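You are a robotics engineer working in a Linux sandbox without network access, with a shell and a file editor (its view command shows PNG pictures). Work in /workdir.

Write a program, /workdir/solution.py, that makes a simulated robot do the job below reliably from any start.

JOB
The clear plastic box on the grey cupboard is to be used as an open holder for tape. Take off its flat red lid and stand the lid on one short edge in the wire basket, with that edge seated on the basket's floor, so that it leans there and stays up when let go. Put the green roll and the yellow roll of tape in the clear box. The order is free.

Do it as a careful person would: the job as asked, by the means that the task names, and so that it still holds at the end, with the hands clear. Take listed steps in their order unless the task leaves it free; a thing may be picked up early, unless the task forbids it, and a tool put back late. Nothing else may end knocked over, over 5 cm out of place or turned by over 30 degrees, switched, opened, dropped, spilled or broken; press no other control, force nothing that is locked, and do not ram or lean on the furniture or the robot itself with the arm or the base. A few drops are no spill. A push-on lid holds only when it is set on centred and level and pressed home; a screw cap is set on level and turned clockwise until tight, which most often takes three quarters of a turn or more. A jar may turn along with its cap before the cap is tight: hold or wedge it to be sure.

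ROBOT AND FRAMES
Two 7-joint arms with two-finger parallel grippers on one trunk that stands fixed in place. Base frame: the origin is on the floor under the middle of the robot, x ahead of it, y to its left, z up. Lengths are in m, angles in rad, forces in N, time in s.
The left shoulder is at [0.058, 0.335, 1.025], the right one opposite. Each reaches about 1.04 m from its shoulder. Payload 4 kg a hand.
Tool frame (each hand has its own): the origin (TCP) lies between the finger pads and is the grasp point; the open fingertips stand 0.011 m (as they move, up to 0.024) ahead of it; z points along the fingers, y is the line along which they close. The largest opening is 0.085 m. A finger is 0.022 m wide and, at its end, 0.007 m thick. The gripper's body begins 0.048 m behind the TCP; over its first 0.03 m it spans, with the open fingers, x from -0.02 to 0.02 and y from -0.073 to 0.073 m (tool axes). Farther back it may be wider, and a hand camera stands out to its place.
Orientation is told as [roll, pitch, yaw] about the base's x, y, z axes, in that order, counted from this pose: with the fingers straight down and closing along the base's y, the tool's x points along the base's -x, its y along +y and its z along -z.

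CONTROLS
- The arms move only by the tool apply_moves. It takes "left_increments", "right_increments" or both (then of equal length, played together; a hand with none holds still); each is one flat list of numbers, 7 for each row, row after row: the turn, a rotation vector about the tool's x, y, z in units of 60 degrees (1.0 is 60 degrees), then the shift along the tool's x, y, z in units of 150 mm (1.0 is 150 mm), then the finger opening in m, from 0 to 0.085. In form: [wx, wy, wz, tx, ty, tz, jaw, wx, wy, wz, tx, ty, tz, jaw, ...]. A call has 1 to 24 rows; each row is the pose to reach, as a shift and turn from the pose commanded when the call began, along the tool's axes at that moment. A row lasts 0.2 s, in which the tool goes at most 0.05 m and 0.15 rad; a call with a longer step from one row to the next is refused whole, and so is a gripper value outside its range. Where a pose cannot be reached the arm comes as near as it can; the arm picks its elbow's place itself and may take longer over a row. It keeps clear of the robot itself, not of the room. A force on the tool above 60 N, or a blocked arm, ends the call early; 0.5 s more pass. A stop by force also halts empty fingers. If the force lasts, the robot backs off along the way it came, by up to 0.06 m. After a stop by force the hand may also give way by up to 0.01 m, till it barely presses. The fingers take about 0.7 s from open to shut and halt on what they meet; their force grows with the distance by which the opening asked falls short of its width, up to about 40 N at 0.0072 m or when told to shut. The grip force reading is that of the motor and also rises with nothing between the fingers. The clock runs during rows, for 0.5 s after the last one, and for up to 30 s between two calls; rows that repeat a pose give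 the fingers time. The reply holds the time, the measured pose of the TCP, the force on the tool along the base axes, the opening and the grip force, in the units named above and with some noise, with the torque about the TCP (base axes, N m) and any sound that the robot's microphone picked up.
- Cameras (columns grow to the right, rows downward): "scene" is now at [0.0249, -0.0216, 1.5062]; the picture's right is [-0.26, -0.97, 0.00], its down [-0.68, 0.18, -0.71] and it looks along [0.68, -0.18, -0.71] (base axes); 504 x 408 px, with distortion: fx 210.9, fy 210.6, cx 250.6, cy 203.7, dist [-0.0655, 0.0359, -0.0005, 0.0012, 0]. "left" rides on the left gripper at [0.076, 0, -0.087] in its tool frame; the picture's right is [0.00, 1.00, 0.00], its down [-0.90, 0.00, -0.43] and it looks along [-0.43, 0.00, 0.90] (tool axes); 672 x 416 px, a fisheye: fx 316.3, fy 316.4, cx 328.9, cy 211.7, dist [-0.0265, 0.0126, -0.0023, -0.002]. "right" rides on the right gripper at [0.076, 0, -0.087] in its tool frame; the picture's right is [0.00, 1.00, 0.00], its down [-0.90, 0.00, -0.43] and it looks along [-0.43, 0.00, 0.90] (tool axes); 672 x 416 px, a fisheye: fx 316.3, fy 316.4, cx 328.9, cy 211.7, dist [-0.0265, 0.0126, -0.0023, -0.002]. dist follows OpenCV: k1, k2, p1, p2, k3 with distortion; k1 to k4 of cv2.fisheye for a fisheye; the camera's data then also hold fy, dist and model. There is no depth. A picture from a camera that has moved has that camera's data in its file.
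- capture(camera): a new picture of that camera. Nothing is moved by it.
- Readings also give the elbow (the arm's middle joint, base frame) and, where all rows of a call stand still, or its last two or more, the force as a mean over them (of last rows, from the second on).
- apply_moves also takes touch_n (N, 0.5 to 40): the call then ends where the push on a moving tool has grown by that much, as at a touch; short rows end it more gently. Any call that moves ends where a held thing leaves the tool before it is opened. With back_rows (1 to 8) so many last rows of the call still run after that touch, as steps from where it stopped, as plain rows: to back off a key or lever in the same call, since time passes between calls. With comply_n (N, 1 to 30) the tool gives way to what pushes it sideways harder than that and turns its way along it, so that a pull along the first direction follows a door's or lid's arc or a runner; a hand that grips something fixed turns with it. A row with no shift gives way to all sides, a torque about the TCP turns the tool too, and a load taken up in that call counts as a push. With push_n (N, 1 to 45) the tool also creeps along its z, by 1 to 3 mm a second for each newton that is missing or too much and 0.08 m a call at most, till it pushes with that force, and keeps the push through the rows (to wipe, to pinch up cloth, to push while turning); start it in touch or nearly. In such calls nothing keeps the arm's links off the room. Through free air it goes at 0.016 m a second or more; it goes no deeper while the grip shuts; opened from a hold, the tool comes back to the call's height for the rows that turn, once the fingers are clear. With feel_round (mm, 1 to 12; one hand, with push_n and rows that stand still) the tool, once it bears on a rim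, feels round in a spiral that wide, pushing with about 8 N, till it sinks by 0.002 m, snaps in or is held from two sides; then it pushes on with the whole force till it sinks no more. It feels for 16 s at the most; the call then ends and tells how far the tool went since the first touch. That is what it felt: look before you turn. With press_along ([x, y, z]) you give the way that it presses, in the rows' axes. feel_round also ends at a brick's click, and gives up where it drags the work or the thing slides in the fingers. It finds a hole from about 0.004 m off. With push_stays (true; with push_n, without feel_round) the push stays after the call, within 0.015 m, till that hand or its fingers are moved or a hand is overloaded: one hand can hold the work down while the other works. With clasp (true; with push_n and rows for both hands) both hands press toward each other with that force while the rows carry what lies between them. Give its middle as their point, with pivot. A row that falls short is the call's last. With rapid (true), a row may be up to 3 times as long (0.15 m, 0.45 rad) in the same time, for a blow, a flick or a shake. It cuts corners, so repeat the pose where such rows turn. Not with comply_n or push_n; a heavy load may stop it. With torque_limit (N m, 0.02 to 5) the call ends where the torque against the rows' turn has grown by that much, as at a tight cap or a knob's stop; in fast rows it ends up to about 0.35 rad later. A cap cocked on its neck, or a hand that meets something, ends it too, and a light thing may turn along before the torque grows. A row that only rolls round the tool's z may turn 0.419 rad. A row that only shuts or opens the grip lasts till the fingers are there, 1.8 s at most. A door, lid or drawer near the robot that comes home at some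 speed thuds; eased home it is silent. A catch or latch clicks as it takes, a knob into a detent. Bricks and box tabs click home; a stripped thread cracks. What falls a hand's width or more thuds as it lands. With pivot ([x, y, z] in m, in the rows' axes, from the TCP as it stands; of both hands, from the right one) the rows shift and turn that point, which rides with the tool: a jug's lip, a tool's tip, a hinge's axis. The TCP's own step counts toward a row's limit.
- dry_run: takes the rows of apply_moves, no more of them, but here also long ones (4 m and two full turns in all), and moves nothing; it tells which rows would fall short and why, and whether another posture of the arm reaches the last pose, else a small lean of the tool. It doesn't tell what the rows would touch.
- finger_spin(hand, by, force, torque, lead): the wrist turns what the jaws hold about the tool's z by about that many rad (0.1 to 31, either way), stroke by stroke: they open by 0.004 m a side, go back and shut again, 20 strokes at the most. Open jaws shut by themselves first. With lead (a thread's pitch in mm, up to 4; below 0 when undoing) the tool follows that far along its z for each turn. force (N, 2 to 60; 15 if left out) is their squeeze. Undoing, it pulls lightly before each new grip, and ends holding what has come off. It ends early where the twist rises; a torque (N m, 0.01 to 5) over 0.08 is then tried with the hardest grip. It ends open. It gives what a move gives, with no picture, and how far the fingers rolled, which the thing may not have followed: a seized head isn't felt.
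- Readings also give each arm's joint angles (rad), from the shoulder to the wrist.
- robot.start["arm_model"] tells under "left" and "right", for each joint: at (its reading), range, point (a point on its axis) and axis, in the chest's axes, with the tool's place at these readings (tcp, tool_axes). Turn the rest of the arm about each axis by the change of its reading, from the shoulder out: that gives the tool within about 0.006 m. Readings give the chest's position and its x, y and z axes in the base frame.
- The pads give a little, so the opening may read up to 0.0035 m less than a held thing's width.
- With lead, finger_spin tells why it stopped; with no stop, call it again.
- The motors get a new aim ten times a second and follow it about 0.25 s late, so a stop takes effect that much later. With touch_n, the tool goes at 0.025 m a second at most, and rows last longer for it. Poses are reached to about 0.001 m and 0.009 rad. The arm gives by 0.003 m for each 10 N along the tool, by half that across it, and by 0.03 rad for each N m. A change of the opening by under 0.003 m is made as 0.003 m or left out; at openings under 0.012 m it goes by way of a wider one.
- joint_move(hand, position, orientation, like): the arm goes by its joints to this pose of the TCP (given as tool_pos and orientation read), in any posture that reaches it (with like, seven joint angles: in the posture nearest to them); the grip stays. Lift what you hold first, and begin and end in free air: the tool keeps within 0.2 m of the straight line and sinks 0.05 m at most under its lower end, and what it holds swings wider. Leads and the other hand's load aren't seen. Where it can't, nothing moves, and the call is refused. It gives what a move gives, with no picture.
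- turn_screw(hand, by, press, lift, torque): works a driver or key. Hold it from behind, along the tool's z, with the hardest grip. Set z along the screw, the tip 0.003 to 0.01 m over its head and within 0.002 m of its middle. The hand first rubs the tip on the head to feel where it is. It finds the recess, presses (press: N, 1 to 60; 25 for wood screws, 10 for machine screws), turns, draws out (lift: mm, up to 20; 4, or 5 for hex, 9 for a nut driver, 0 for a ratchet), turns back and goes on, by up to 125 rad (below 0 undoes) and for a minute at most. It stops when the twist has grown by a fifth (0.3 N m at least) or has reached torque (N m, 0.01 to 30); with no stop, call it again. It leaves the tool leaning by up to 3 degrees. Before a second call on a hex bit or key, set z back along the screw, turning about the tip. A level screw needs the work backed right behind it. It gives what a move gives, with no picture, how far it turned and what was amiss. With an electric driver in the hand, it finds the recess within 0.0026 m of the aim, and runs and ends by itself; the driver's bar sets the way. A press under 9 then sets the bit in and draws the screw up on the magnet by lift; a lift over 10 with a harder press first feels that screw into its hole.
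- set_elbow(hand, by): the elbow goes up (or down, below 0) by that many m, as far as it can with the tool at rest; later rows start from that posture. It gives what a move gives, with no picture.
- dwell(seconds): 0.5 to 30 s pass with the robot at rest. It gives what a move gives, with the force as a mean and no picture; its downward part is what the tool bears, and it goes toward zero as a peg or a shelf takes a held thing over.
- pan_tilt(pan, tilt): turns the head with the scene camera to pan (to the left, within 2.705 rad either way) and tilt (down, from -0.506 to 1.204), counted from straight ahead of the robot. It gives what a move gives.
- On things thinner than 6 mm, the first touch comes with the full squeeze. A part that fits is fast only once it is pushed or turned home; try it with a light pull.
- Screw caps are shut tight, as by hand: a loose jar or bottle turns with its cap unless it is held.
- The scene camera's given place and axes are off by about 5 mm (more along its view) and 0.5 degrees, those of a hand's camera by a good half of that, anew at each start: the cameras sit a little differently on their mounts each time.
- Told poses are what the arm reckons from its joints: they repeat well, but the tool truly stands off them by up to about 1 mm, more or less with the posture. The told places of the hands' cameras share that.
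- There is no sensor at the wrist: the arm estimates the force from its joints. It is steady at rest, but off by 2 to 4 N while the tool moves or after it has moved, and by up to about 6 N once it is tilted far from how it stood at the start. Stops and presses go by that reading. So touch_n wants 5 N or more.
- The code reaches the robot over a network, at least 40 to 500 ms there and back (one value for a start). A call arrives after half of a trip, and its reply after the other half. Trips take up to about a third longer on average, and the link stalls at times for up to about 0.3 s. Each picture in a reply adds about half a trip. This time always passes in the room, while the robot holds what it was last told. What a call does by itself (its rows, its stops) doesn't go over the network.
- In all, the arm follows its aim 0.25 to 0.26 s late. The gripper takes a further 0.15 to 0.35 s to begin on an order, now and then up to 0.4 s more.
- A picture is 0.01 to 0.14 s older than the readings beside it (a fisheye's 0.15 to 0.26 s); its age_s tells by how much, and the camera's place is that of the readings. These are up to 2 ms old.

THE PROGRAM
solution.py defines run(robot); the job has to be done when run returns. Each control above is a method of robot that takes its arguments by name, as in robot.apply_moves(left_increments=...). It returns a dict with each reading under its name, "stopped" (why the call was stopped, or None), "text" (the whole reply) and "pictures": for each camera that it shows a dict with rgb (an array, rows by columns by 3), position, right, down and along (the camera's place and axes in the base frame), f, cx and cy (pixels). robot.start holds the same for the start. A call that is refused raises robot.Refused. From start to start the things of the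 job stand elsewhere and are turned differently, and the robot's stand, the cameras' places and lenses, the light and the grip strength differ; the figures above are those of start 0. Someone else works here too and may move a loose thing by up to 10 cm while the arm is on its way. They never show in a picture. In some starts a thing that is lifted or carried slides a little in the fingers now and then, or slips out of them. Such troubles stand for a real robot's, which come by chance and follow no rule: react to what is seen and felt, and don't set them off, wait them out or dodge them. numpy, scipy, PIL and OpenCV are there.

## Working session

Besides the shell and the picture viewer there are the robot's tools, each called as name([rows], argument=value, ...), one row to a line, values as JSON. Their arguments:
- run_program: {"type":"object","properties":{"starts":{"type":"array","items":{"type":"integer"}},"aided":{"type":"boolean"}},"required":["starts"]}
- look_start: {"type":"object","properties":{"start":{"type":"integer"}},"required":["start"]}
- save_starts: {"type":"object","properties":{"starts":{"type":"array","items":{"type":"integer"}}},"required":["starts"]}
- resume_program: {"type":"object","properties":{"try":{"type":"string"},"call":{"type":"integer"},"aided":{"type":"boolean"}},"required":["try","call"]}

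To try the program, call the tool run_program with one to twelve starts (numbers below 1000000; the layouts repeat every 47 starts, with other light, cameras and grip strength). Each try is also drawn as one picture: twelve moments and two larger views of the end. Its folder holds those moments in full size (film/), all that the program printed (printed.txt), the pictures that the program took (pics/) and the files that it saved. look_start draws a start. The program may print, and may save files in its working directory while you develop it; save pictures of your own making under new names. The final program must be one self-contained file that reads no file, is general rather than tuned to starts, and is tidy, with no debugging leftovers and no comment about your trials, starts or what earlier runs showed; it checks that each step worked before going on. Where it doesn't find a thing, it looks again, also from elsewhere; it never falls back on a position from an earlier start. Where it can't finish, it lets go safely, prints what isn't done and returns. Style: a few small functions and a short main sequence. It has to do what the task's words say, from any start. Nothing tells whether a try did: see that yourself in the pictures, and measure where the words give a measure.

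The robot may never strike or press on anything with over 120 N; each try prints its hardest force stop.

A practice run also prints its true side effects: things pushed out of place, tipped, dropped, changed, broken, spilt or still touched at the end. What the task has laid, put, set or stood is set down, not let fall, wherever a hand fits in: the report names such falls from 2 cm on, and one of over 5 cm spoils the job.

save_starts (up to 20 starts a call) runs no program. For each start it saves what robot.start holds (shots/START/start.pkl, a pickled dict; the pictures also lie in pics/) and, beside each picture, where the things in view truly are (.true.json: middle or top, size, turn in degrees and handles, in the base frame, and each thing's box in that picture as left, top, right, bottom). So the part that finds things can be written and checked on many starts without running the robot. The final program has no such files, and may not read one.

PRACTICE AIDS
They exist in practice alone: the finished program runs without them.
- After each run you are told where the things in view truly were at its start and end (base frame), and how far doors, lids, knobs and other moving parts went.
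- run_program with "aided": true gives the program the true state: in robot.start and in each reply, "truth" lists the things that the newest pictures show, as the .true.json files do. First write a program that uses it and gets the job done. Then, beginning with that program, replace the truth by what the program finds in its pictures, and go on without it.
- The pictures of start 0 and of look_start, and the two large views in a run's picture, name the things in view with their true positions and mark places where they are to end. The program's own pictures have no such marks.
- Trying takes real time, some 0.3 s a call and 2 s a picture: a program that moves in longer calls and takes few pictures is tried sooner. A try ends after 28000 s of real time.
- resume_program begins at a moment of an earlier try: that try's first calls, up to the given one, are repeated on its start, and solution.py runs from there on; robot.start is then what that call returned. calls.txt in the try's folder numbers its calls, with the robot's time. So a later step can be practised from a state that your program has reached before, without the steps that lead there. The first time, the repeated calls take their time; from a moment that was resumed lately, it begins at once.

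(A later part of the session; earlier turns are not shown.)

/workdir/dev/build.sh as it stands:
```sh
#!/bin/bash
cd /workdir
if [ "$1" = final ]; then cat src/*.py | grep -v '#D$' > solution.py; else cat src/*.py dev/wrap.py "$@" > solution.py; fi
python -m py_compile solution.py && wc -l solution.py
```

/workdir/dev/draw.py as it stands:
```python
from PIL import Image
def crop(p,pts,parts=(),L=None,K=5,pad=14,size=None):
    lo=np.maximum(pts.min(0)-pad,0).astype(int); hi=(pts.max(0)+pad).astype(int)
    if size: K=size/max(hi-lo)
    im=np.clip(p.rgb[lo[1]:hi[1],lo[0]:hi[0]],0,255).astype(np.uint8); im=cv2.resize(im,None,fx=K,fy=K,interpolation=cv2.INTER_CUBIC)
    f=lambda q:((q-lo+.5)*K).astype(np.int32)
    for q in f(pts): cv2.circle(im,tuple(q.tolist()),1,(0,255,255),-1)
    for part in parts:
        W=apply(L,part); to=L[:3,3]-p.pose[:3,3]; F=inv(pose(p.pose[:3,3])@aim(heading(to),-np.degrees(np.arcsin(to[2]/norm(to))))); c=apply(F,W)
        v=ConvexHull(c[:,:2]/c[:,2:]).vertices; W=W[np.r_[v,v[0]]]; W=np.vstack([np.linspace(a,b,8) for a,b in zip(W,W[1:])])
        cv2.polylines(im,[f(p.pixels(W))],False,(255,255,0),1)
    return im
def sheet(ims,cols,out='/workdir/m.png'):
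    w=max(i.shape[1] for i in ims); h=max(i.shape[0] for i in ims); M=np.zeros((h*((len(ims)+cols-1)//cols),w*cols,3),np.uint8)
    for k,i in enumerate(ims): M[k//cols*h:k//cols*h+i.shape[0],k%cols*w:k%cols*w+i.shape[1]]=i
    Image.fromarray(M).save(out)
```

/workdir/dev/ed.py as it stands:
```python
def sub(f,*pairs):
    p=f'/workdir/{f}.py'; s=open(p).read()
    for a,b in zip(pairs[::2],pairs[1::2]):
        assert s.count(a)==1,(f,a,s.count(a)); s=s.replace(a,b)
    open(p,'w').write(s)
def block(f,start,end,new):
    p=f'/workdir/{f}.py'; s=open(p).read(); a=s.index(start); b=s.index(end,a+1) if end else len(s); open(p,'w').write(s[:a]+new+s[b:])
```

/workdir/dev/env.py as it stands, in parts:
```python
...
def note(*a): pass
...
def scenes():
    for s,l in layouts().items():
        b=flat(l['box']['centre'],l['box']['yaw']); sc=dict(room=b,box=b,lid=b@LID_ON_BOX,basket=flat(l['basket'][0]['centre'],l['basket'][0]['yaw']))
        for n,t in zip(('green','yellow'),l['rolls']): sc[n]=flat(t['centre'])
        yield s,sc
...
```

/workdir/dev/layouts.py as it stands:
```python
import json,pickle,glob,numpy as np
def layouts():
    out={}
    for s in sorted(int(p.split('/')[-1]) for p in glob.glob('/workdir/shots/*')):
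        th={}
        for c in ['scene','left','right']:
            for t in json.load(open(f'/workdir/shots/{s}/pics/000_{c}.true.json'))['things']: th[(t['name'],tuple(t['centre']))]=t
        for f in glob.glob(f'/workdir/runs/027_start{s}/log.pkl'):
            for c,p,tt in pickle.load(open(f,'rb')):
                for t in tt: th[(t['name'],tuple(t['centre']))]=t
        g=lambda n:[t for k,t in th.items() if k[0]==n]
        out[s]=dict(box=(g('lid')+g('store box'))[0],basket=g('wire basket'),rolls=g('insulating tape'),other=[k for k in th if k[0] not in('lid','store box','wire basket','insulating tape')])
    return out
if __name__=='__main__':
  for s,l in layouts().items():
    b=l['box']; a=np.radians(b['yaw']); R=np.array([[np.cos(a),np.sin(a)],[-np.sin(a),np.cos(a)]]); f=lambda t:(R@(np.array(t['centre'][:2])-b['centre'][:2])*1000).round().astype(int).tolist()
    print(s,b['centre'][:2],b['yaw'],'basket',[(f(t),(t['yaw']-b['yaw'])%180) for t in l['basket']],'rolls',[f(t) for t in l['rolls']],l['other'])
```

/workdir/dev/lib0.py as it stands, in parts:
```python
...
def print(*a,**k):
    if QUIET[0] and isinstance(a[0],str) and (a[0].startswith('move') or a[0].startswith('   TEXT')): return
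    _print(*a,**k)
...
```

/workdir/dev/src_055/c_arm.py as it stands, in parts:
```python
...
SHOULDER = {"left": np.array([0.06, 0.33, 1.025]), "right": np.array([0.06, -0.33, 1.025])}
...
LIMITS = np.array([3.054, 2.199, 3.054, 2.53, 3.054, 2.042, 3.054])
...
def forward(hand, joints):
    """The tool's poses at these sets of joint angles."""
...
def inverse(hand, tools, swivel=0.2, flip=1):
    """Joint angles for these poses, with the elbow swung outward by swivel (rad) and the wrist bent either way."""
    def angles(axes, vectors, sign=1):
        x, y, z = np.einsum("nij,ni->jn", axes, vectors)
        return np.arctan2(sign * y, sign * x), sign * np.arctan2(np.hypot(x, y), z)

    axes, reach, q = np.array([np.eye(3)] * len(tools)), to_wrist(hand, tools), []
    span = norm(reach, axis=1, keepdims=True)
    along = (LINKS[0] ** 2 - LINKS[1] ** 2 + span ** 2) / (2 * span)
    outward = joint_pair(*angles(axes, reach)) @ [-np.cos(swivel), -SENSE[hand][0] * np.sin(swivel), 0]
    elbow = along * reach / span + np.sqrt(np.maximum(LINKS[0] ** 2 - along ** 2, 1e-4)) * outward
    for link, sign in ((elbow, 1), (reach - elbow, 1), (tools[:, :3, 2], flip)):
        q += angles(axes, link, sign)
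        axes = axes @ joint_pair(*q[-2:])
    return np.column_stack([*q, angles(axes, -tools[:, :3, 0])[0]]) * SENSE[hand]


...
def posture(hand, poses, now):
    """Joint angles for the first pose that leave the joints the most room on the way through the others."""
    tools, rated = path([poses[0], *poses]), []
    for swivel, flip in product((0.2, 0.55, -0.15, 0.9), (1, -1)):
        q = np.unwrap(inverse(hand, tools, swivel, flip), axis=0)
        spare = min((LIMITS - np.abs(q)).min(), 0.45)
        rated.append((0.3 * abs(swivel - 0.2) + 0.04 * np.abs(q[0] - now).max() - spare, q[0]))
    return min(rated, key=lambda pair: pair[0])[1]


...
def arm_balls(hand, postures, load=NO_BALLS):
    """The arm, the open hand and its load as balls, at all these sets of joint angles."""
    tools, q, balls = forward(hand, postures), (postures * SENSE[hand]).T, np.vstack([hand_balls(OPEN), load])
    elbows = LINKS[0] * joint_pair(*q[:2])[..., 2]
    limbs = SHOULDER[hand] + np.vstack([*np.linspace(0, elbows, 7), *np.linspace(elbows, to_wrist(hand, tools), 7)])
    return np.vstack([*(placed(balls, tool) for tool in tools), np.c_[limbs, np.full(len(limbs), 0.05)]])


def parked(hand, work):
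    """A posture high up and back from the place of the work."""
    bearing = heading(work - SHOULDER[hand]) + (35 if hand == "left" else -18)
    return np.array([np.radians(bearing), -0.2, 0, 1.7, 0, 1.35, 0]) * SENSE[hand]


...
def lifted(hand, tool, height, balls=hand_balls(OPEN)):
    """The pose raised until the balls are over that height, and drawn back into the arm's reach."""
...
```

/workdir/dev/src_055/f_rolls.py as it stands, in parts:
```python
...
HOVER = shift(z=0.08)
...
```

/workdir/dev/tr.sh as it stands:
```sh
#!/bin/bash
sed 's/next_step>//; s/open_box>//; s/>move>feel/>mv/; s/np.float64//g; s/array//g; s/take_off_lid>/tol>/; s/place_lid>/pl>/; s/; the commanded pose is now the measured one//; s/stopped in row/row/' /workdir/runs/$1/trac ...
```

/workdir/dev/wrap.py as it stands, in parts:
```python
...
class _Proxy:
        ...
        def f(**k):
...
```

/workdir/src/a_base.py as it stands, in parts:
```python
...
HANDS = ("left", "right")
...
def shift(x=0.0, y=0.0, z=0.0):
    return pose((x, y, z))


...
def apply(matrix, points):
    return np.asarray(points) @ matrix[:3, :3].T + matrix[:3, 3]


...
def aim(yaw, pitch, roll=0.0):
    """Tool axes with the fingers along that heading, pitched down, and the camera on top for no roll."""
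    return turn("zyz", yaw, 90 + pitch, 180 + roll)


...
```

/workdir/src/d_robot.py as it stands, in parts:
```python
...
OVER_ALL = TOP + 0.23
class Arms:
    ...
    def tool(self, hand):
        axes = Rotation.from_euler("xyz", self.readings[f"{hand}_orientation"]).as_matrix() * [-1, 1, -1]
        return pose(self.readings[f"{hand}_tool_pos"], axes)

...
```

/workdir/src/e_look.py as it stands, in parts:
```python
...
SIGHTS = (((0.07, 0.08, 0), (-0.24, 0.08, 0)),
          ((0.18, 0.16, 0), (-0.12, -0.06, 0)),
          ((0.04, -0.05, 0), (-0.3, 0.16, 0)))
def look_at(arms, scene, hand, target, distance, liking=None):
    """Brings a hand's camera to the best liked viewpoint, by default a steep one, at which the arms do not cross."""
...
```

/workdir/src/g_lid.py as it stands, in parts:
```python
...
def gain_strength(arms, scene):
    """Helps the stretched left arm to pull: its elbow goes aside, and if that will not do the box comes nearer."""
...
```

```bash
cd /workdir && ls runs | tail -5; Q=1 dev/tr.sh 061_start86 200 | grep -n -E "roll|TROUBLE|SCENE|EV" | tail -70
```

```text
059_start84
059_start88
060_start39
061_start39
061_start86
78:55 t143.7 set_aside>move_roll>carry>mv right p[0.3374,-0.4312,0.9074] F[0.4,-0.4,-0.3] w0.0168 g42.0 q[-0.7,0.2,-0.4,2.2,0.1,0.8,0.3]
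80:# EV b0
81:56 t148.0 set_aside>move_roll>lower_roll>feel right p[0.3374,-0.4317,0.8278] F[-0.4,0.5,0.7] w0.0168 g41.8 q[-0.6,0.4,-0.3,2.3,0.3,0.5,0.2]
84:57 t149.8 set_aside>move_roll>grip right p[0.3374,-0.4317,0.8278] F[1.3,0.9,0.1] w0.0216 g0.0 q[-0.6,0.4,-0.3,2.3,0.3,0.5,0.2]
85:58 t151.7 set_aside>move_roll>grip right p[0.3374,-0.4317,0.8278] F[1.2,0.9,-0.1] w0.0308 g0.2 q[-0.6,0.4,-0.3,2.3,0.3,0.5,0.2]
86:59 t154.7 set_aside>move_roll>mv right p[0.3373,-0.4316,0.9079] F[-0.2,0.3,0.2] w0.0308 g0.0 q[-0.7,0.2,-0.4,2.2,0.1,0.8,0.3]
87:60 t157.1 set_aside>move_roll>rest>rise>mv right p[0.3367,-0.431,1.0418] F[-0.5,-0.5,-0.9] w0.0308 g0.0 q[-0.7,-0.0,-0.4,1.9,0.0,1.3,0.4]
88:61 t159.5 set_aside>move_roll>rest>swing right p[0.2946,-0.5452,1.1636] F[1.1,1.0,-0.3] w0.0308 g0.1 q[-0.7,-0.2,0.0,1.7,0.0,1.4,0.0]
89:62 t161.7 set_aside>move_roll>grip right p[0.295,-0.5451,1.163] F[1.0,1.1,-0.6] w0.0852 g0.2 q[-0.7,-0.2,0.0,1.7,0.0,1.4,0.0]
106:# SCENE lid[0, 18, 68]y21z1.00 box[0, 18, 0]y21z1.00 basket[121, -149, 0]y8z1.00 green[25, 156, 0]y141z1.00 yellow[-250, 139, 0]y130z1.00 missing 
136:# EV touch6.6
144:# EV strength118
180:# EV elbow321
276:# SCENE box[0, 20, 0]y21z1.00 basket[122, -150, 0]y7z1.00 green[25, 156, 0]y147z1.00 yellow[-250, 139, 0]y157z1.00 lid[157, -150, 104]y-85z0.13 missing 
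277:# roll plan green right 0.019 -1.0 -1.0 [-0.     0.     1.     0.036 -0.     0.004]
278:191 t464.6 store_roll>move_roll>rest>rise>mv left p[0.5787,-0.3754,1.0436] F[3.6,-0.4,0.7] w0.0848 g0.1 q[0.8,0.9,-0.2,0.8,0.3,0.5,-0.2] X{'stops so far': 1}
279:192 t467.4 store_roll>move_roll>rest>swing left p[0.5506,-0.0627,1.1484] F[1.8,-0.8,1.4] w0.0848 g0.1 q[0.6,0.4,-0.2,1.3,0.2,0.9,-0.1] X{'stops so far': 1}
280:193 t470.0 store_roll>move_roll>rest>swing left p[0.3506,0.1999,1.1632] F[1.4,-0.9,0.5] w0.0848 g0.1 q[0.4,-0.2,0.0,1.7,0.0,1.3,0.0] X{'stops so far': 1}
281:194 t471.2 store_roll>move_roll>travel>rise>mv right p[0.2866,-0.3872,1.0441] F[1.1,1.0,1.4] w0.0852 g0.1 q[-1.2,0.2,-2.2,2.4,0.9,1.5,-2.5] X{'stops so far': 1}
282:195 t475.0 store_roll>move_roll>travel>swing right p[0.4019,-0.3432,1.0325] F[-0.5,-0.5,0.6] w0.0852 g0.0 q[-0.7,0.4,-1.1,1.7,0.5,1.5,-2.0] X{'stops so far': 1}
283:196 t478.3 store_roll>move_roll>travel>swing right p[0.5913,-0.4142,1.0411] F[0.9,1.6,-0.3] w0.0852 g0.0 q[-0.3,0.6,-0.3,1.1,0.2,1.5,-1.7] X{'stops so far': 1}
284:197 t480.5 store_roll>move_roll>travel>mv right p[0.5909,-0.4136,0.9071] F[-0.3,0.0,1.4] w0.0852 g0.0 q[-0.3,0.7,-0.3,1.4,0.2,1.1,-1.7] X{'stops so far': 1}
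285:198 t482.0 store_roll>move_roll>pick_roll>picture None X{'stops so far': 1}
286:199 tNone store_roll>move_roll>pick_roll>picture right PIC26
288:200 t485.1 store_roll>move_roll>pick_roll>grip right p[0.5909,-0.4138,0.9076] F[-0.3,0.3,1.1] w0.038 g0.0 q[-0.3,0.7,-0.3,1.4,0.2,1.1,-1.7] X{'stops so far': 1}
289:201 t489.7 store_roll>move_roll>pick_roll>mv right p[0.5906,-0.4131,0.8274] F[-0.4,-0.2,0.5] w0.038 g0.1 q[-0.3,0.8,-0.3,1.5,0.2,0.9,-1.7] X{'stops so far': 1}
290:202 t491.7 store_roll>move_roll>pick_roll>grip right p[0.5902,-0.4131,0.8273] F[0.0,-0.1,0.5] w0.0168 g41.9 q[-0.3,0.8,-0.3,1.5,0.2,0.9,-1.7] X{'stops so far': 1}
291:203 t493.5 store_roll>move_roll>carry>mv right p[0.5906,-0.4137,0.8983] F[0.5,0.8,-0.5] w0.0168 g42.1 q[-0.3,0.7,-0.3,1.4,0.2,1.1,-1.7] X{'stops so far': 1}
293:204 tNone store_roll>move_roll>carry>can_go right every row is in reach
294:205 t496.4 store_roll>move_roll>carry>mv right p[0.6089,-0.5451,0.912] F[-0.1,1.3,-0.1] w0.0168 g41.9 q[-0.6,0.8,-0.4,1.1,0.3,1.3,-1.1] X{'stops so far': 1}
296:206 t497.9 store_roll>move_roll>sight_box>picture None X{'stops so far': 1}
297:207 tNone store_roll>move_roll>sight_box>picture right PIC27
299:# EV b2
300:208 t503.5 store_roll>move_roll>lower_roll>feel right p[0.6109,-0.5443,0.8317] F[1.1,0.3,0.2] w0.0168 g41.4 q[-0.5,0.9,-0.3,1.2,0.3,1.1,-1.1] X{'stops so far': 1}
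303:209 t505.6 store_roll>move_roll>grip right p[0.6109,-0.5443,0.8316] F[1.3,0.5,0.6] w0.022 g0.1 q[-0.5,0.9,-0.3,1.2,0.3,1.1,-1.1] X{'stops so far': 1}
304:210 t507.4 store_roll>move_roll>grip right p[0.6109,-0.5443,0.8316] F[1.1,0.4,0.7] w0.0308 g0.2 q[-0.5,0.9,-0.3,1.2,0.3,1.1,-1.1] X{'stops so far': 1}
305:211 t510.3 store_roll>move_roll>mv right p[0.6106,-0.5442,0.9121] F[-0.1,-1.6,-0.1] w0.0308 g0.0 q[-0.5,0.8,-0.4,1.1,0.3,1.3,-1.1] X{'stops so far': 1}
306:212 t512.5 store_roll>move_roll>rest>rise>mv right p[0.6103,-0.5444,1.0406] F[0.3,-0.3,1.1] w0.0308 g0.1 q[-0.5,0.7,-0.4,0.8,0.3,1.6,-1.1] X{'stops so far': 1}
307:213 t516.8 store_roll>move_roll>rest>swing right p[0.2954,-0.545,1.1635] F[0.9,0.8,1.7] w0.0308 g0.1 q[-0.8,-0.2,-0.0,1.7,0.0,1.4,0.0] X{'stops so far': 1}
308:214 t519.1 store_roll>move_roll>grip right p[0.2957,-0.5451,1.1634] F[0.9,0.3,1.7] w0.0852 g0.1 q[-0.8,-0.2,-0.0,1.7,0.0,1.4,0.0] X{'stops so far': 1}
328:# SCENE box[1, 21, 0]y21z1.00 basket[122, -150, 0]y7z1.00 yellow[-250, 139, 0]y116z1.00 lid[158, -150, 103]y-87z0.12 green[38, 31, 0]y21z1.00 missing 
329:# roll plan yellow right 0.019 -0.961 -0.995 [-0.1045 -0.2741  0.956  -0.036   0.      0.0131]
330:226 t547.5 store_roll>move_roll>rest>rise>mv left p[0.5789,-0.3753,1.0437] F[1.4,0.6,1.3] w0.0848 g0.0 q[0.9,0.9,-0.2,0.8,0.3,0.5,-0.2] X{'stops so far': 1}
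331:227 t550.3 store_roll>move_roll>rest>swing left p[0.5507,-0.0626,1.1477] F[0.4,-1.4,-0.3] w0.0848 g0.1 q[0.6,0.4,-0.1,1.3,0.2,0.9,-0.1] X{'stops so far': 1}
332:228 t552.9 store_roll>move_roll>rest>swing left p[0.3508,0.1994,1.1627] F[1.8,-1.4,-0.1] w0.0848 g0.0 q[0.4,-0.2,-0.0,1.7,-0.0,1.3,0.0] X{'stops so far': 1}
333:229 t554.1 store_roll>move_roll>travel>rise>mv right p[0.2869,-0.3872,1.044] F[0.4,0.0,1.2] w0.0852 g0.0 q[-1.2,0.2,-2.2,2.4,0.9,1.5,-2.5] X{'stops so far': 1}
334:230 t557.3 store_roll>move_roll>travel>swing right p[0.3046,-0.4009,1.0189] F[-0.8,-0.1,1.4] w0.0852 g0.1 q[-1.6,0.1,-2.0,2.2,0.7,1.3,-1.8] X{'stops so far': 1}
335:231 t560.2 store_roll>move_roll>travel>swing right p[0.356,-0.4397,1.0432] F[0.6,-0.3,-0.2] w0.0852 g0.0 q[-2.2,0.1,-2.1,2.0,0.4,1.1,-1.1] X{'stops so far': 1}
336:232 t562.5 store_roll>move_roll>travel>mv right p[0.3553,-0.4403,0.9096] F[0.7,1.4,1.1] w0.0852 g0.1 q[-2.4,-0.2,-2.0,2.3,-0.0,0.5,-0.7] X{'stops so far': 1}
337:233 t564.0 store_roll>move_roll>pick_roll>picture None X{'stops so far': 1}
338:234 tNone store_roll>move_roll>pick_roll>picture right PIC30
340:235 t566.8 store_roll>move_roll>pick_roll>grip right p[0.3561,-0.4395,0.9097] F[-0.4,1.5,0.3] w0.0376 g0.0 q[-2.4,-0.2,-2.0,2.3,-0.0,0.5,-0.7] X{'stops so far': 1}
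341:236 t571.4 store_roll>move_roll>pick_roll>mv right p[0.3546,-0.4382,0.8294] F[0.6,1.8,2.2] w0.0376 g0.1 q[-2.8,-0.4,-2.4,2.4,-0.4,0.2,-0.4] X{'stops so far': 1}
342:237 t573.4 store_roll>move_roll>pick_roll>grip right p[0.3546,-0.4383,0.8298] F[0.0,1.4,2.5] w0.018 g42.1 q[-2.8,-0.4,-2.4,2.4,-0.4,0.2,-0.4] X{'stops so far': 1}
343:238 t575.0 store_roll>move_roll>carry>mv right p[0.3547,-0.4381,0.9] F[1.4,0.3,-1.2] w0.018 g41.7 q[-2.4,-0.3,-2.1,2.3,-0.1,0.5,-0.6] X{'stops so far': 1}
345:239 tNone store_roll>move_roll>carry>can_go right every row is in reach
346:240 t579.2 store_roll>move_roll>carry>mv right p[0.5832,-0.565,0.9244] F[-0.9,0.4,0.1] w0.018 g41.7 q[-3.1,-1.1,-1.6,1.3,-1.2,1.7,0.0] X{'stops so far': 1}
348:241 t580.6 store_roll>move_roll>carry>raise_elbow right p[0.5831,-0.5649,0.9249] F[-0.9,0.4,0.0] w0.018 g42.0 q[-3.1,-1.1,-1.6,1.3,-1.2,1.7,0.0] X{'right hand out of reach, approached as far as the ar
350:# EV elbow136
351:242 t582.1 store_roll>move_roll>sight_box>picture None X{'stops so far': 1}
352:243 tNone store_roll>move_roll>sight_box>picture right PIC31
354:# EV b5
355:244 t587.7 store_roll>move_roll>lower_roll>feel right p[0.581,-0.5685,0.8444] F[0.6,0.7,0.6] w0.018 g41.3 q[-3.1,-1.2,-1.7,1.4,-1.3,1.6,0.1] X{'stops so far': 1}
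357:245 t589.5 store_roll>move_roll>grip right p[0.581,-0.5686,0.8446] F[0.5,0.3,1.6] w0.022 g0.2 q[-3.1,-1.2,-1.7,1.4,-1.3,1.6,0.1] X{'stops so far': 1}
359:246 t591.3 store_roll>move_roll>grip right p[0.581,-0.5685,0.8446] F[0.4,0.3,1.2] w0.0308 g0.1 q[-3.1,-1.2,-1.7,1.4,-1.3,1.6,0.1] X{'stops so far': 1}
360:247 t594.1 store_roll>move_roll>mv right p[0.5815,-0.5673,0.9249] F[-0.4,1.3,-0.3] w0.0308 g0.1 q[-3.1,-1.1,-1.6,1.3,-1.3,1.7,0.0] X{'stops so far': 1}
361:248 t595.3 store_roll>move_roll>rest>rise>mv right p[0.5815,-0.5673,0.9244] F[-0.6,1.0,-0.3] w0.0308 g0.0 q[-3.1,-1.1,-1.6,1.3,-1.3,1.7,0.0] X{'right hand out of reach, approached as far as the arm ca
362:# TROUBLE the right hand did not get there: out of reach 
376:# TROUBLE there is no free viewpoint 
403:# SCENE box[0, 21, 0]y21z1.00 basket[122, -150, 0]y7z1.00 lid[157, -150, 103]y-87z0.12 green[37, 31, 0]y21z1.00 yellow[-30, 1, 0]y44z1.00 missing 
```

```bash
cd /workdir && cat dev/env.py dev/sum.py; grep -l "EV elbow" runs/05*/trace.txt runs/06*/trace.txt | while read f; do echo $f $(grep "EV elbow" $f | tr '\n' ' '); done | tail -40
```

```text
import sys,time,glob,pickle; sys.path.insert(0,'/workdir/dev')
import traceback
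def note(*a): pass
note_scene=note
exec(''.join(open(f).read() for f in sorted(glob.glob('/workdir/src/*.py'))))
np.set_printoptions(suppress=True,linewidth=200,precision=3)
from layouts import layouts
def scenes():
    for s,l in layouts().items():
        b=flat(l['box']['centre'],l['box']['yaw']); sc=dict(room=b,box=b,lid=b@LID_ON_BOX,basket=flat(l['basket'][0]['centre'],l['basket'][0]['yaw']))
        for n,t in zip(('green','yellow'),l['rolls']): sc[n]=flat(t['centre'])
        yield s,sc
exec(open('/workdir/dev/draw.py').read())
def pics(run):
    s=int(run.split('start')[1]); out=[]
    st=pickle.load(open((glob.glob(f'/workdir/shots/{s}/start.pkl')+[f'/workdir/runs/{run}/start.pkl'])[0],'rb'))
    class R: start=st
    a=Arms(R)
    for n,h,d,t in pickle.load(open(f'/workdir/runs/{run}/pics.pkl','rb')):
        p=Picture(d); p.tool=p.pose@inv(CAMERA); p.screens=placed(hand_balls(OPEN),p.tool); p.pose=p.pose@a.mount.get(h,np.eye(4)); p.truth={x['name']:x for x in t or []}; p.all=t; p.hand=h; p.n=n; p.raw=d['rgb']; out.append(p)
    return [None]+out
import sys,re,glob
import numpy as np
for d in sorted(sum((glob.glob(f'/workdir/runs/{a}*') for a in sys.argv[1:]),[]),key=lambda d:(d.split('_start')[0],int(d.split('start')[1]))):
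    out=[]
    for l in open(d+'/trace.txt'):
        l=l.strip().replace('np.float64','').replace('array','')
        if l.startswith('# PEEL'): p=l.split(); out.append(f'PEEL({p[2]},{p[4][0]},{float(p[5]):.0f}N,{p[6]})')
        elif l.startswith('# TROUBLE'): out.append('!!'+l[10:90])
        elif l.startswith('# gauge'): g=np.array(l[9:-1].split(),float); out.append(f'g{np.linalg.norm(g[:3]):.0f}/{np.linalg.norm(g[3:]):.0f}')
        elif l.startswith('# INBASKET') and 'felt' not in l: out.append(l.split()[2][0]+(str(np.round(np.array(l[l.index('[')+1:-1].split(),float)).astype(int).tolist()).replace(' ','') if '[' in l else 'None'))
        elif l.startswith('# shove'): out.append(' '.join(l.split()[1:4]))
        elif l.startswith('# EV'): out.append(l[5:])
        elif l.startswith('# roll plan'): out.append(l.split()[3][0]+'/'+l.split()[4][0])
        elif 'missing {' in l: out.append(l[l.index('missing'):])
        elif 'REFUSED' in l: out.append('REFUSED@'+l.split()[0])
        elif ' STOP ' in l and not ('as much as was asked' in l and re.search('stand_lid|let_go|touch_box|box_tipped>feel|set_down|take_off_lid>feel|move_roll>feel',l)): out.append(f"STOP@{l.split()[0]}:{'>'.join(l.split()[2].split('>')[-4:-1])}:{l[l.index('):')+3:][:28]}")
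        elif l.startswith('Traceback'): out.append('TRACEBACK')
        if "'heard'" in l and "'pop'" not in l: out.append('heard@'+l.split()[0]+l[l.index("'heard'")+7:][:14])
    print(d.split('/')[-1],' '.join(out))
runs/050_start1/trace.txt # EV elbow147
runs/051_start50/trace.txt # EV elbow80
runs/051_start51/trace.txt # EV elbow31
runs/051_start52/trace.txt # EV elbow188
runs/051_start53/trace.txt # EV elbow154
runs/051_start69/trace.txt # EV elbow32
runs/051_start77/trace.txt # EV elbow55 # EV elbow241
runs/051_start96/trace.txt # EV elbow36
runs/052_start103/trace.txt # EV elbow58
runs/052_start105/trace.txt # EV elbow95
runs/052_start111/trace.txt # EV elbow94
runs/052_start112/trace.txt # EV elbow63 # EV elbow121
runs/052_start115/trace.txt # EV elbow57
runs/052_start121/trace.txt # EV elbow43
runs/052_start95/trace.txt # EV elbow153 # EV elbow67
runs/053_start121/trace.txt # EV elbow44 # EV elbow36
runs/054_start112/trace.txt # EV elbow65 # EV elbow186
runs/061_start39/trace.txt # EV elbow309 # EV elbow159 # EV elbow253 # EV elbow103
runs/061_start86/trace.txt # EV elbow321 # EV elbow136
```

```bash
cd /workdir && Q=1 dev/tr.sh 061_start86 170 | sed -n 361,402p | grep -v "^# fit"; echo; Q=1 dev/tr.sh 061_start86 170 | sed -n 136,184p | grep -v -E "^# fit|^  "
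```

```text
248 t595.3 store_roll>move_roll>rest>rise>mv right p[0.5815,-0.5673,0.9244] F[-0.6,1.0,-0.3] w0.0308 g0.0 q[-3.1,-1.1,-1.6,1.3,-1.3,1.7,0.0] X{'right hand out of reach, a
# TROUBLE the right hand did not get there: out of reach 
249 t596.8 free_hands>let_go>grip left p[0.351,0.1991,1.1626] F[-0.2,-0.8,-1.0] w0.0848 g0.0 q[0.4,-0.2,-0.0,1.7,-0.0,1.4,0.0] X{'stops so far': 1}
250 t598.6 free_hands>let_go>draw_back>grip right p[0.5815,-0.5673,0.9245] F[-0.3,1.1,-0.3] w0.046 g0.0 q[-3.1,-1.1,-1.6,1.3,-1.3,1.7,0.0] X{'stops so far': 1}
251 t600.9 free_hands>let_go>draw_back>feel right p[0.5788,-0.567,0.948] F[0.1,0.9,0.4] w0.046 g0.0 q[-3.1,-1.1,-1.5,1.2,-1.2,1.7,0.0] X{'right hand out of reach, approac
252 t602.2 free_hands>let_go>rest>rise>mv right p[0.5791,-0.5656,0.9661] F[1.1,0.1,1.2] w0.046 g0.0 q[-3.1,-1.1,-1.5,1.2,-1.3,1.8,0.0] X{'right hand out of reach, approac
253 t604.2 free_hands>let_go>grip right p[0.5791,-0.5656,0.9659] F[1.1,0.0,0.9] w0.0848 g0.0 q[-3.1,-1.1,-1.5,1.2,-1.3,1.8,0.0] X{'stops so far': 1}
# VIEW [-30.  65.   0.] -0.12 0.06
254 t605.6 survey>look_at>travel>rise>mv right p[0.5794,-0.564,0.9765] F[0.1,-0.4,0.8] w0.0848 g0.0 q[-3.1,-1.1,-1.5,1.2,-1.3,1.8,0.0] X{'right hand out of reach, approac
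# VIEW [15. 75.  0.] -0.26 0.06
255 t606.9 survey>look_at>travel>rise>mv right p[0.5805,-0.5626,0.9885] F[0.3,0.4,1.1] w0.0848 g0.0 q[-3.1,-1.1,-1.5,1.2,-1.2,1.8,-0.0] X{'right hand out of reach, approa
# VIEW [30.   65.    0.05] -0.12 0.06
256 t608.3 survey>look_at>travel>rise>mv right p[0.58,-0.5604,1.008] F[0.3,1.7,-0.8] w0.0848 g0.1 q[-3.1,-1.0,-1.6,1.1,-1.1,1.8,-0.1] X{'right hand out of reach, approach
# VIEW [-90.  65.   0.] -0.36 0.06
257 t609.6 survey>look_at>travel>rise>mv right p[0.5813,-0.5586,1.017] F[-0.4,0.2,-0.7] w0.0848 g0.0 q[-3.1,-1.0,-1.6,1.1,-1.1,1.7,-0.1] X{'right hand out of reach, appro
# TROUBLE there is no free viewpoint 
258 t611.0 free_hands>let_go>grip left p[0.351,0.1991,1.1626] F[-0.3,1.0,0.0] w0.0848 g0.1 q[0.4,-0.2,-0.0,1.7,-0.0,1.4,0.0] X{'stops so far': 1}
259 t613.0 free_hands>let_go>draw_back>feel right p[0.5782,-0.5572,1.0354] F[1.2,0.1,0.3] w0.0848 g0.1 q[-3.1,-1.0,-1.5,1.1,-1.1,1.8,-0.1] X{'right hand out of reach, app
260 t614.3 free_hands>let_go>rest>rise>mv right p[0.5776,-0.5565,1.0455] F[0.8,0.5,-0.6] w0.0848 g0.0 q[-3.1,-0.9,-1.6,1.1,-1.1,1.8,-0.1] X{'stops so far': 1}
261 t617.4 free_hands>let_go>rest>swing right p[0.4806,-0.4515,1.2385] F[1.0,1.3,0.9] w0.0848 g0.0 q[-2.3,-0.7,-1.1,1.3,-0.7,1.6,-0.1] X{'stops so far': 1}
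262 t620.8 free_hands>let_go>rest>swing right p[0.3409,-0.4747,1.2787] F[-0.1,0.4,-0.1] w0.0848 g0.0 q[-1.4,-0.4,-0.5,1.5,-0.3,1.5,-0.1] X{'stops so far': 1}
263 t623.9 free_hands>let_go>rest>swing right p[0.2959,-0.5451,1.1631] F[0.9,1.1,1.2] w0.0848 g0.0 q[-0.7,-0.2,0.0,1.7,0.0,1.4,-0.0] X{'stops so far': 1}
264 t625.4 free_hands>let_go>grip right p[0.2958,-0.5451,1.1635] F[1.2,1.2,1.3] w0.0848 g0.1 q[-0.7,-0.2,0.0,1.7,0.0,1.4,-0.0] X{'stops so far': 1}
# VIEW [-30.  65.   0.] -0.12 0.06
265 t629.2 survey>look_at>travel>swing right p[0.2806,-0.441,1.0598] F[2.0,0.0,1.0] w0.0848 g0.1 q[-0.7,-0.0,-0.6,1.9,0.3,1.4,-0.9] X{'stops so far': 1}
266 t632.9 survey>look_at>travel>swing right p[0.2532,-0.4089,1.0283] F[0.3,0.4,0.7] w0.0848 g0.0 q[-0.8,0.1,-1.3,2.1,0.6,1.5,-1.7] X{'stops so far': 1}
267 t636.3 survey>look_at>travel>swing right p[0.2867,-0.3875,1.044] F[-0.4,0.3,1.0] w0.0848 g0.0 q[-1.2,0.2,-2.2,2.4,0.9,1.5,-2.5] X{'stops so far': 1}
268 t637.5 survey>look_at>travel>mv right p[0.286,-0.3874,1.0305] F[1.2,0.2,1.4] w0.0848 g0.0 q[-1.2,0.1,-2.1,2.4,0.9,1.4,-2.5] X{'stops so far': 1}
# VIEW [ 0. 65.  0.] 0.0 0.06
269 t640.4 survey>look_at>travel>swing left p[0.5521,-0.0598,1.1486] F[2.4,-0.8,-0.6] w0.0848 g0.1 q[0.6,0.4,-0.2,1.3,0.2,1.0,-0.1] X{'stops so far': 1}
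270 t643.1 survey>look_at>travel>swing left p[0.579,-0.3758,1.0433] F[1.9,-1.1,2.0] w0.0848 g0.0 q[0.9,0.9,-0.2,0.8,0.3,0.6,-0.2] X{'stops so far': 1}
271 t644.3 survey>look_at>travel>mv left p[0.5791,-0.3759,1.0303] F[2.0,-2.1,1.1] w0.0848 g0.1 q[0.9,0.9,-0.2,0.9,0.3,0.5,-0.2] X{'stops so far': 1}
272 t645.7 survey>both_pictures>picture None X{'stops so far': 1}
273 tNone survey>both_pictures>picture left PIC32
274 t648.1 survey>both_pictures>picture None X{'stops so far': 1}
275 tNone survey>both_pictures>picture right PIC33

# EV touch6.6
98 t246.8 tol>touch_box>mv left p[0.5516,-0.5178,0.8806] F[1.2,-2.0,2.4] w0.0296 g0.0 q[1.0,1.4,-0.1,0.8,0.4,-0.4,-1.8]
99 t248.2 tol>peel_off>mv left p[0.5547,-0.5249,0.8815] F[1.2,-1.7,3.5] w0.0296 g0.0 q[1.0,1.4,-0.1,0.7,0.5,-0.3,-1.9]
100 t250.4 tol>peel_off>grip left p[0.5539,-0.5256,0.8804] F[1.6,-1.5,4.2] w0.0168 g41.9 q[1.0,1.4,-0.1,0.7,0.5,-0.3,-1.9]
101 t254.1 tol>peel_off>feel left p[0.5537,-0.5263,0.8816] F[1.9,-2.7,3.2] w0.0168 g41.6 q[1.0,1.4,-0.2,0.7,0.5,-0.3,-1.9] STOP row 11 (left hand): the arm was blocked X{
# PEEL 0 0.028 False 0.979 0.017
102 t255.3 tol>peel_off>feel left p[0.5535,-0.5256,0.8812] F[2.7,-3.5,3.5] w0.0168 g41.8 q[1.0,1.4,-0.1,0.7,0.5,-0.3,-1.9] X{'stops so far': 1}
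103 t260.4 tol>peel_off>gain_strength left p[0.5538,-0.5254,0.8805] F[2.6,-4.4,3.1] w0.0168 g41.6 q[0.7,1.6,-1.3,0.7,-0.2,-0.2,-0.0] X{'stops so far': 1}
# EV strength118
104 t262.2 tol>peel_off>gain_strength>move_both left p[0.5535,-0.5252,0.9056] F[3.6,-3.8,2.7] w0.0168 g41.7 q[0.7,1.6,-1.2,0.7,-0.3,-0.2,-0.0] X{'stops so far': 1}
105 t266.1 tol>peel_off>gain_strength>move_both left p[0.4947,-0.4236,0.9052] F[2.1,-4.7,2.3] w0.0168 g41.7 q[0.5,1.6,-1.3,1.3,-0.1,-0.6,-0.1] X{'stops so far': 1}
106 t269.3 tol>peel_off>feel left p[0.4964,-0.4271,0.933] F[1.7,-1.5,3.0] w0.0168 g41.1 q[0.5,1.5,-1.3,1.3,-0.2,-0.6,-0.0] X{'heard': 'pop', 'stops so far': 1}
# PEEL 0 0.028 True 0.533 0.017
107 t271.3 tol>peel_off>mv left p[0.4965,-0.4268,0.958] F[2.2,-2.9,2.6] w0.0168 g41.6 q[0.5,1.5,-1.3,1.3,-0.3,-0.6,-0.0] X{'stops so far': 1}
108 t275.0 tol>box_tipped>feel right p[0.5234,-0.536,0.8508] F[-0.1,0.5,0.0] w0.0776 g41.2 q[-1.3,1.0,-0.3,2.0,1.6,-0.9,-0.3] X{'stops so far': 1}
109 t278.6 tol>box_tipped>feel right p[0.5504,-0.5785,0.8464] F[-1.4,0.8,1.7] w0.0776 g41.5 q[-1.2,1.0,-0.3,1.9,1.7,-1.0,-0.3] X{'stops so far': 1}
110 t282.2 tol>box_tipped>feel right p[0.5506,-0.5788,0.8222] F[0.2,2.1,2.2] w0.0776 g41.7 q[-1.2,1.1,-0.3,1.9,1.7,-0.9,-0.3] X{'stops so far': 1}
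111 t283.8 tol>box_tipped>grip right p[0.5506,-0.5789,0.8222] F[0.0,2.1,2.6] w0.0852 g0.1 q[-1.2,1.1,-0.3,1.9,1.7,-0.9,-0.3] X{'stops so far': 1}
112 t286.8 tol>box_tipped>mv right p[0.5017,-0.6006,0.9003] F[-0.5,2.2,-0.2] w0.0852 g0.0 q[-1.3,0.9,-0.3,1.9,1.8,-1.0,-0.4] X{'stops so far': 1}
113 t288.3 tol>both_pictures>picture None X{'stops so far': 1}
114 tNone tol>both_pictures>picture left PIC12
115 t290.6 tol>both_pictures>picture None X{'stops so far': 1}
116 tNone tol>both_pictures>picture right PIC13
# gauge [-0.3 -0.4 -1.7  1.7 -0.1  0.3]
117 t293.6 pl>rest>rise>mv right p[0.5012,-0.5998,1.0493] F[0.5,1.4,0.1] w0.0852 g0.1 q[-1.3,0.6,-0.3,1.8,1.9,-1.2,-0.8] X{'stops so far': 1}
118 t297.1 pl>rest>swing right p[0.6069,-0.6637,1.2627] F[1.0,0.8,2.0] w0.0852 g0.1 q[-0.9,0.1,-0.2,1.8,1.3,-0.3,-0.5] X{'stops so far': 1}
119 t300.9 pl>rest>swing right p[0.4514,-0.6936,1.2906] F[0.8,-0.5,2.5] w0.0852 g0.1 q[-0.7,-0.1,-0.1,1.7,0.6,0.5,-0.3] X{'stops so far': 1}
120 t304.5 pl>rest>swing right p[0.295,-0.545,1.1635] F[0.4,0.0,1.4] w0.0852 g0.0 q[-0.7,-0.2,0.0,1.7,0.0,1.3,-0.0] X{'stops so far': 1}
# handover [-0.2   0.3   0.15] [ 0.982  -0.1888  0.    ] [0. 0. 1.]
121 t305.7 pl>hand_over>carry>mv left p[0.4966,-0.4268,0.9582] F[2.5,-3.4,2.5] w0.0168 g42.1 q[0.5,1.5,-1.3,1.3,-0.3,-0.6,-0.0] X{'stops so far': 1}
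122 tNone pl>hand_over>carry>can_go left every row is in reach
123 t309.4 pl>hand_over>carry>mv left p[0.3661,-0.2157,0.9396] F[1.7,-2.2,4.3] w0.0168 g42.4 q[-0.1,1.9,-1.5,1.8,0.2,0.1,0.0] X{'stops so far': 1}
124 t315.0 pl>hand_over>carry>raise_elbow left p[0.366,-0.2162,0.9396] F[1.7,-1.8,2.4] w0.0168 g42.1 q[0.1,1.3,-0.8,1.8,-1.6,0.8,1.5] X{'left hand out of reach, approache
# EV elbow321
125 t318.3 pl>hand_over>travel>swing right p[0.5035,-0.6787,1.1933] F[0.2,0.5,0.7] w0.0852 g0.0 q[-0.6,0.1,-0.1,1.7,0.6,0.6,-0.6] X{'stops so far': 1}
126 t321.7 pl>hand_over>travel>swing right p[0.708,-0.5674,1.1813] F[-0.3,0.6,1.7] w0.0852 g0.0 q[-0.8,0.3,-0.4,1.7,1.2,-0.1,-1.2] X{'stops so far': 1}
127 t325.1 pl>hand_over>travel>swing right p[0.6667,-0.4163,1.1146] F[-0.8,0.6,1.3] w0.0852 g0.0 q[-1.0,0.6,-0.5,1.7,1.8,-0.9,-1.8] X{'stops so far': 1}
128 t328.4 pl>hand_over>travel>swing right p[0.4066,-0.4034,1.1089] F[-0.6,2.2,1.6] w0.0852 g0.2 q[-1.4,0.8,-0.8,1.7,2.4,-1.7,-2.4] X{'stops so far': 1}
```

```bash
cd /workdir && cp -r src dev/src_061 && cat > /tmp/e.py <<'EOF'
exec(open('/workdir/dev/ed.py').read())
sub('src/c_arm',
"""    for link, sign in ((elbow, 1), (reach - elbow, 1), (tools[:, :3, 2], flip)):
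""","""    lean = np.copysign(1, (elbow * reach)[:, :2].sum(axis=1))
    for link, sign in ((elbow, lean), (reach - elbow, 1), (tools[:, :3, 2], flip)):
""",
"""product((0.2, 0.55, -0.15, 0.9), (1, -1)):""","""product((0.2, 0, 0.55, -0.15, 0.9), (1, -1)):""",
"""        spare = min((LIMITS - np.abs(q)).min(), 0.45)
        rated.append((0.3 * abs(swivel - 0.2) + 0.04""","""        spare, twist = min((LIMITS - np.abs(q)).min(), 0.45), max(np.abs(q[:, 2]).max() - 1.2, 0)
        rated.append((0.3 * abs(swivel - 0.2) + twist + 0.04""")
EOF
python /tmp/e.py; cat > /tmp/t.py <<'EOF'
exec(open('/workdir/dev/env.py').read())
old={}
exec("def note(*a): pass\n"+''.join(open(f).read() for f in sorted(glob.glob('/workdir/dev/src_061/*.py'))),old)
rng=np.random.default_rng(0)
# consistency of inverse
for hand in HANDS:
    q=rng.uniform(-1,1,(500,7))*[1.5,1,1,0,2,1.5,2]; q[:,3]=rng.uniform(.5,2.4,500)
    T=forward(hand,q)
    for sw in (0,0.2,-.15):
        print(hand,sw,np.abs(forward(hand,inverse(hand,T,sw))-T).max(),(inverse(hand,T,sw)[:,1]<0).mean())
class A:
    def __init__(s,sc): s.q={h:parked(h,sc['room'][:3,3]) for h in HANDS}
    def balls(s,h): return arm_balls(h,s.q[h][None])
    def travel(s,h,sc,t):
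        P=[lifted(h,t,OVER_ALL),t]; a=posture(h,P,s.q[h]); b=old['posture'](h,P,s.q[h])
        if np.abs(a-b).max()>.01: print(' ',n,h,'old',b.round(1),'new',a.round(1))
        s.q[h]=a
for n,sc in scenes():
    a=A(sc)
    for hand,sight in zip(HANDS[::-1],SIGHTS[0][::-1]): look_at(a,sc,hand,apply(sc['room'],sight),0.38)
pick=shift(.355,-.438,.829)@aim(-70,75); place=shift(.58,-.568,.844)@aim(-30,85)
P=[lifted('right',pick,OVER_ALL),HOVER@pick,pick,HOVER@pick,HOVER@place,place]; now=np.array([-1.2,0.2,-2.2,2.4,0.9,1.5,-2.5])
print(old['posture']('right',P,now),posture('right',P,now))
EOF
python /tmp/t.py
```

```text
left 0 8.881784197001252e-16 0.402
left 0.2 8.881784197001252e-16 0.4
left -0.15 1.2212453270876722e-15 0.402
right 0 1.0547118733938987e-15 0.41
right 0.2 1.1102230246251565e-15 0.408
right -0.15 9.992007221626409e-16 0.408
  0 right old [-1.6  0.2 -2.1  2.3  1.7  0.2 -1.7] new [ 0.3 -0.1 -0.   2.3 -0.  -0.   0. ]
  1 left old [-2.4  0.2 -2.4  2.4  1.5  0.6 -1.8] new [ 0.8 -0.2  0.8  2.4  1.5  0.6 -1.8]
  2 right old [-2.2  0.2 -2.1  2.3 -1.1  0.6  1.8] new [-0.3 -0.1 -0.   2.3 -1.3  0.8  1.9]
  3 right old [-1.3  0.2 -2.1  2.4  1.4  0.8 -1.9] new [ 1.9 -0.2  1.   2.4  1.4  0.8 -1.9]
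  4 right old [-1.2  0.1 -1.8  2.3  1.7  0.2 -1.7] new [ 0.4 -0.  -0.   2.3  0.  -0.  -0. ]
  5 right old [-1.2  0.2 -2.1  2.4  1.4  0.8 -1.9] new [ 1.9 -0.2  1.   2.4  1.4  0.8 -1.9]
  6 right old [-1.2  0.2 -2.4  2.4  1.4  0.8 -1.9] new [ 2.  -0.2  0.8  2.4  1.4  0.8 -1.9]
  7 right old [-1.   0.2 -2.1  2.3  1.3  1.  -2. ] new [ 0.9 -0.1  0.   2.3  1.2  0.8 -1.9]
  8 right old [-1.1  0.1 -1.6  2.3 -1.4 -0.2  1.5] new [ 0.4 -0.   0.   2.3  0.  -0.  -0. ]
  9 right old [-2.2  0.2 -2.3  2.4 -1.2  0.4  1.7] new [ 0.9 -0.2  0.9  2.4 -1.2  0.4  1.7]
  10 right old [-0.9  0.2 -1.5  2.3 -1.4 -0.2  1.5] new [ 0.4  0.   0.   2.3 -0.  -0.   0. ]
  11 right old [-2.5  0.2 -2.3  2.4 -1.2  0.4  1.7] new [ 0.7 -0.2  0.8  2.4 -1.2  0.4  1.7]
  12 right old [-1.7  0.2 -2.3  2.4  1.6  0.2 -1.6] new [ 1.4 -0.2  0.9  2.4 -1.5 -0.2  1.5]
  13 right old [-2.6  0.2 -2.2  2.4 -1.1  0.6  1.8] new [ 0.6 -0.2  0.9  2.4 -1.1  0.6  1.8]
  14 right old [-1.4  0.2 -2.3  2.4  1.5  0.6 -1.8] new [ 1.7 -0.2  0.8  2.4  1.5  0.6 -1.8]
  15 right old [-1.6  0.2 -2.3  2.4  1.6  0.4 -1.7] new [ 1.5 -0.2  0.8  2.4  1.6  0.4 -1.7]
  16 left old [-2.4  0.2 -2.   2.3  1.7  0.2 -1.7] new [-0.5 -0.1  0.   2.3  0.  -0.  -0. ]
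  17 right old [-0.9  0.2 -2.2  2.4  1.2  1.2 -2.2] new [ 2.3 -0.2  1.   2.4  1.2  1.2 -2.2]
  18 right old [-1.7  0.2 -2.2  2.4  1.7  0.2 -1.6] new [ 1.5 -0.2  0.9  2.4 -1.5 -0.2  1.5]
  19 right old [-1.7  0.2 -2.2  2.4  1.7  0.2 -1.6] new [ 1.4 -0.2  0.9  2.4 -1.5 -0.2  1.5]
  20 right old [-1.4  0.2 -2.3  2.4  1.4  0.8 -1.9] new [ 1.7 -0.2  0.9  2.4  1.4  0.8 -1.9]
  21 right old [-2.3  0.2 -2.2  2.4 -1.2  0.4  1.7] new [ 0.9 -0.2  0.9  2.4 -1.2  0.4  1.7]
  22 right old [-1.3  0.2 -2.   2.3  1.7  0.2 -1.7] new [ 0.5 -0.1 -0.   2.3  0.  -0.  -0. ]
  23 right old [-1.1  0.2 -2.3  2.4  1.3  1.  -2. ] new [ 2.  -0.2  0.8  2.4  1.3  1.  -2. ]
  24 right old [-1.   0.2 -2.2  2.4  1.3  1.  -2. ] new [ 2.1 -0.2  0.9  2.4  1.3  1.  -2. ]
  25 right old [-2.5  0.2 -2.3  2.4 -1.2  0.4  1.7] new [ 0.6 -0.2  0.8  2.4 -1.2  0.4  1.7]
  26 right old [-2.3  0.2 -2.3  2.4 -1.2  0.4  1.7] new [ 0.8 -0.2  0.9  2.4 -1.2  0.4  1.7]
  27 right old [-1.3  0.2 -1.9  2.3  1.7  0.2 -1.7] new [ 0.5 -0.  -0.   2.3  0.  -0.  -0. ]
  28 right old [-1.4  0.2 -2.3  2.4  1.5  0.6 -1.8] new [ 1.7 -0.2  0.8  2.4  1.5  0.6 -1.8]
  29 right old [-2.5  0.2 -2.2  2.4 -1.1  0.6  1.8] new [ 0.6 -0.2  0.9  2.4 -1.1  0.6  1.8]
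  30 right old [-1.6  0.2 -2.4  2.4  1.5  0.6 -1.8] new [ 1.5 -0.2  0.8  2.4  1.5  0.6 -1.8]
  31 right old [-1.6  0.2 -2.1  2.4  1.7  0.2 -1.7] new [ 1.5 -0.2  1.   2.4 -1.5 -0.2  1.5]
  32 right old [-1.6  0.2 -2.1  2.4  1.7  0.2 -1.7] new [ 1.5 -0.2  1.   2.4 -1.5 -0.2  1.5]
  33 right old [-1.2  0.2 -2.3  2.4  1.4  0.8 -1.9] new [ 2.  -0.2  0.8  2.4  1.4  0.8 -1.9]
[-2.066  0.149 -2.093  1.97   0.408  1.19  -1.391] [-0.122 -0.065 -0.     1.97   0.258  1.129 -1.198]
```

```bash
cd /workdir && cat > /tmp/e.py <<'EOF'
exec(open('/workdir/dev/ed.py').read())
sub('src/c_arm',
"""    lean = np.copysign(1, (elbow * reach)[:, :2].sum(axis=1))
""","""    lean = 1 if swivel else np.copysign(1, (elbow * reach)[:, :2].sum(axis=1))
""",
"""max(np.abs(q[:, 2]).max() - 1.2, 0)""","""max(np.ptp(q[:, 2]) - 1, 0)""")
EOF
python /tmp/e.py; python /tmp/t.py; grep -n "def posture" -A10 src/c_arm.py
```

```text
left 0 8.881784197001252e-16 0.402
left 0.2 9.992007221626409e-16 0.0
left -0.15 8.881784197001252e-16 0.0
right 0 1.0547118733938987e-15 0.41
right 0.2 1.1102230246251565e-15 0.0
right -0.15 1.1102230246251565e-15 0.0
[-2.066  0.149 -2.093  1.97   0.408  1.19  -1.391] [-0.122 -0.065 -0.     1.97   0.258  1.129 -1.198]
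80:def posture(hand, poses, now):
81-    """Joint angles for the first pose that leave the joints the most room on the way through the others."""
82-    tools, rated = path([poses[0], *poses]), []
83-    for swivel, flip in product((0.2, 0, 0.55, -0.15, 0.9), (1, -1)):
84-        q = np.unwrap(inverse(hand, tools, swivel, flip), axis=0)
85-        spare, twist = min((LIMITS - np.abs(q)).min(), 0.45), max(np.ptp(q[:, 2]) - 1, 0)
86-        rated.append((0.3 * abs(swivel - 0.2) + twist + 0.04 * np.abs(q[0] - now).max() - spare, q[0]))
87-    return min(rated, key=lambda pair: pair[0])[1]
88-
89-
90-def tip(jaw):
```

```bash
cd /workdir && cat > dev/x_strength.py <<'EOF'

import sys
_check=check_held
def check_held(arms,hand):
    _check(arms,hand); f=sys._getframe(1)
    if f.f_code.co_name=='peel_off' and not TEST.get('gs') and norm((SHOULDER['left']-arms.tool('left')[:3,3])[:2])<0.93:
        TEST['gs']=1; gain_strength(arms,f.f_locals['scene'])
EOF
dev/build.sh dev/x_strength.py
```

```text
1593 solution.py
```

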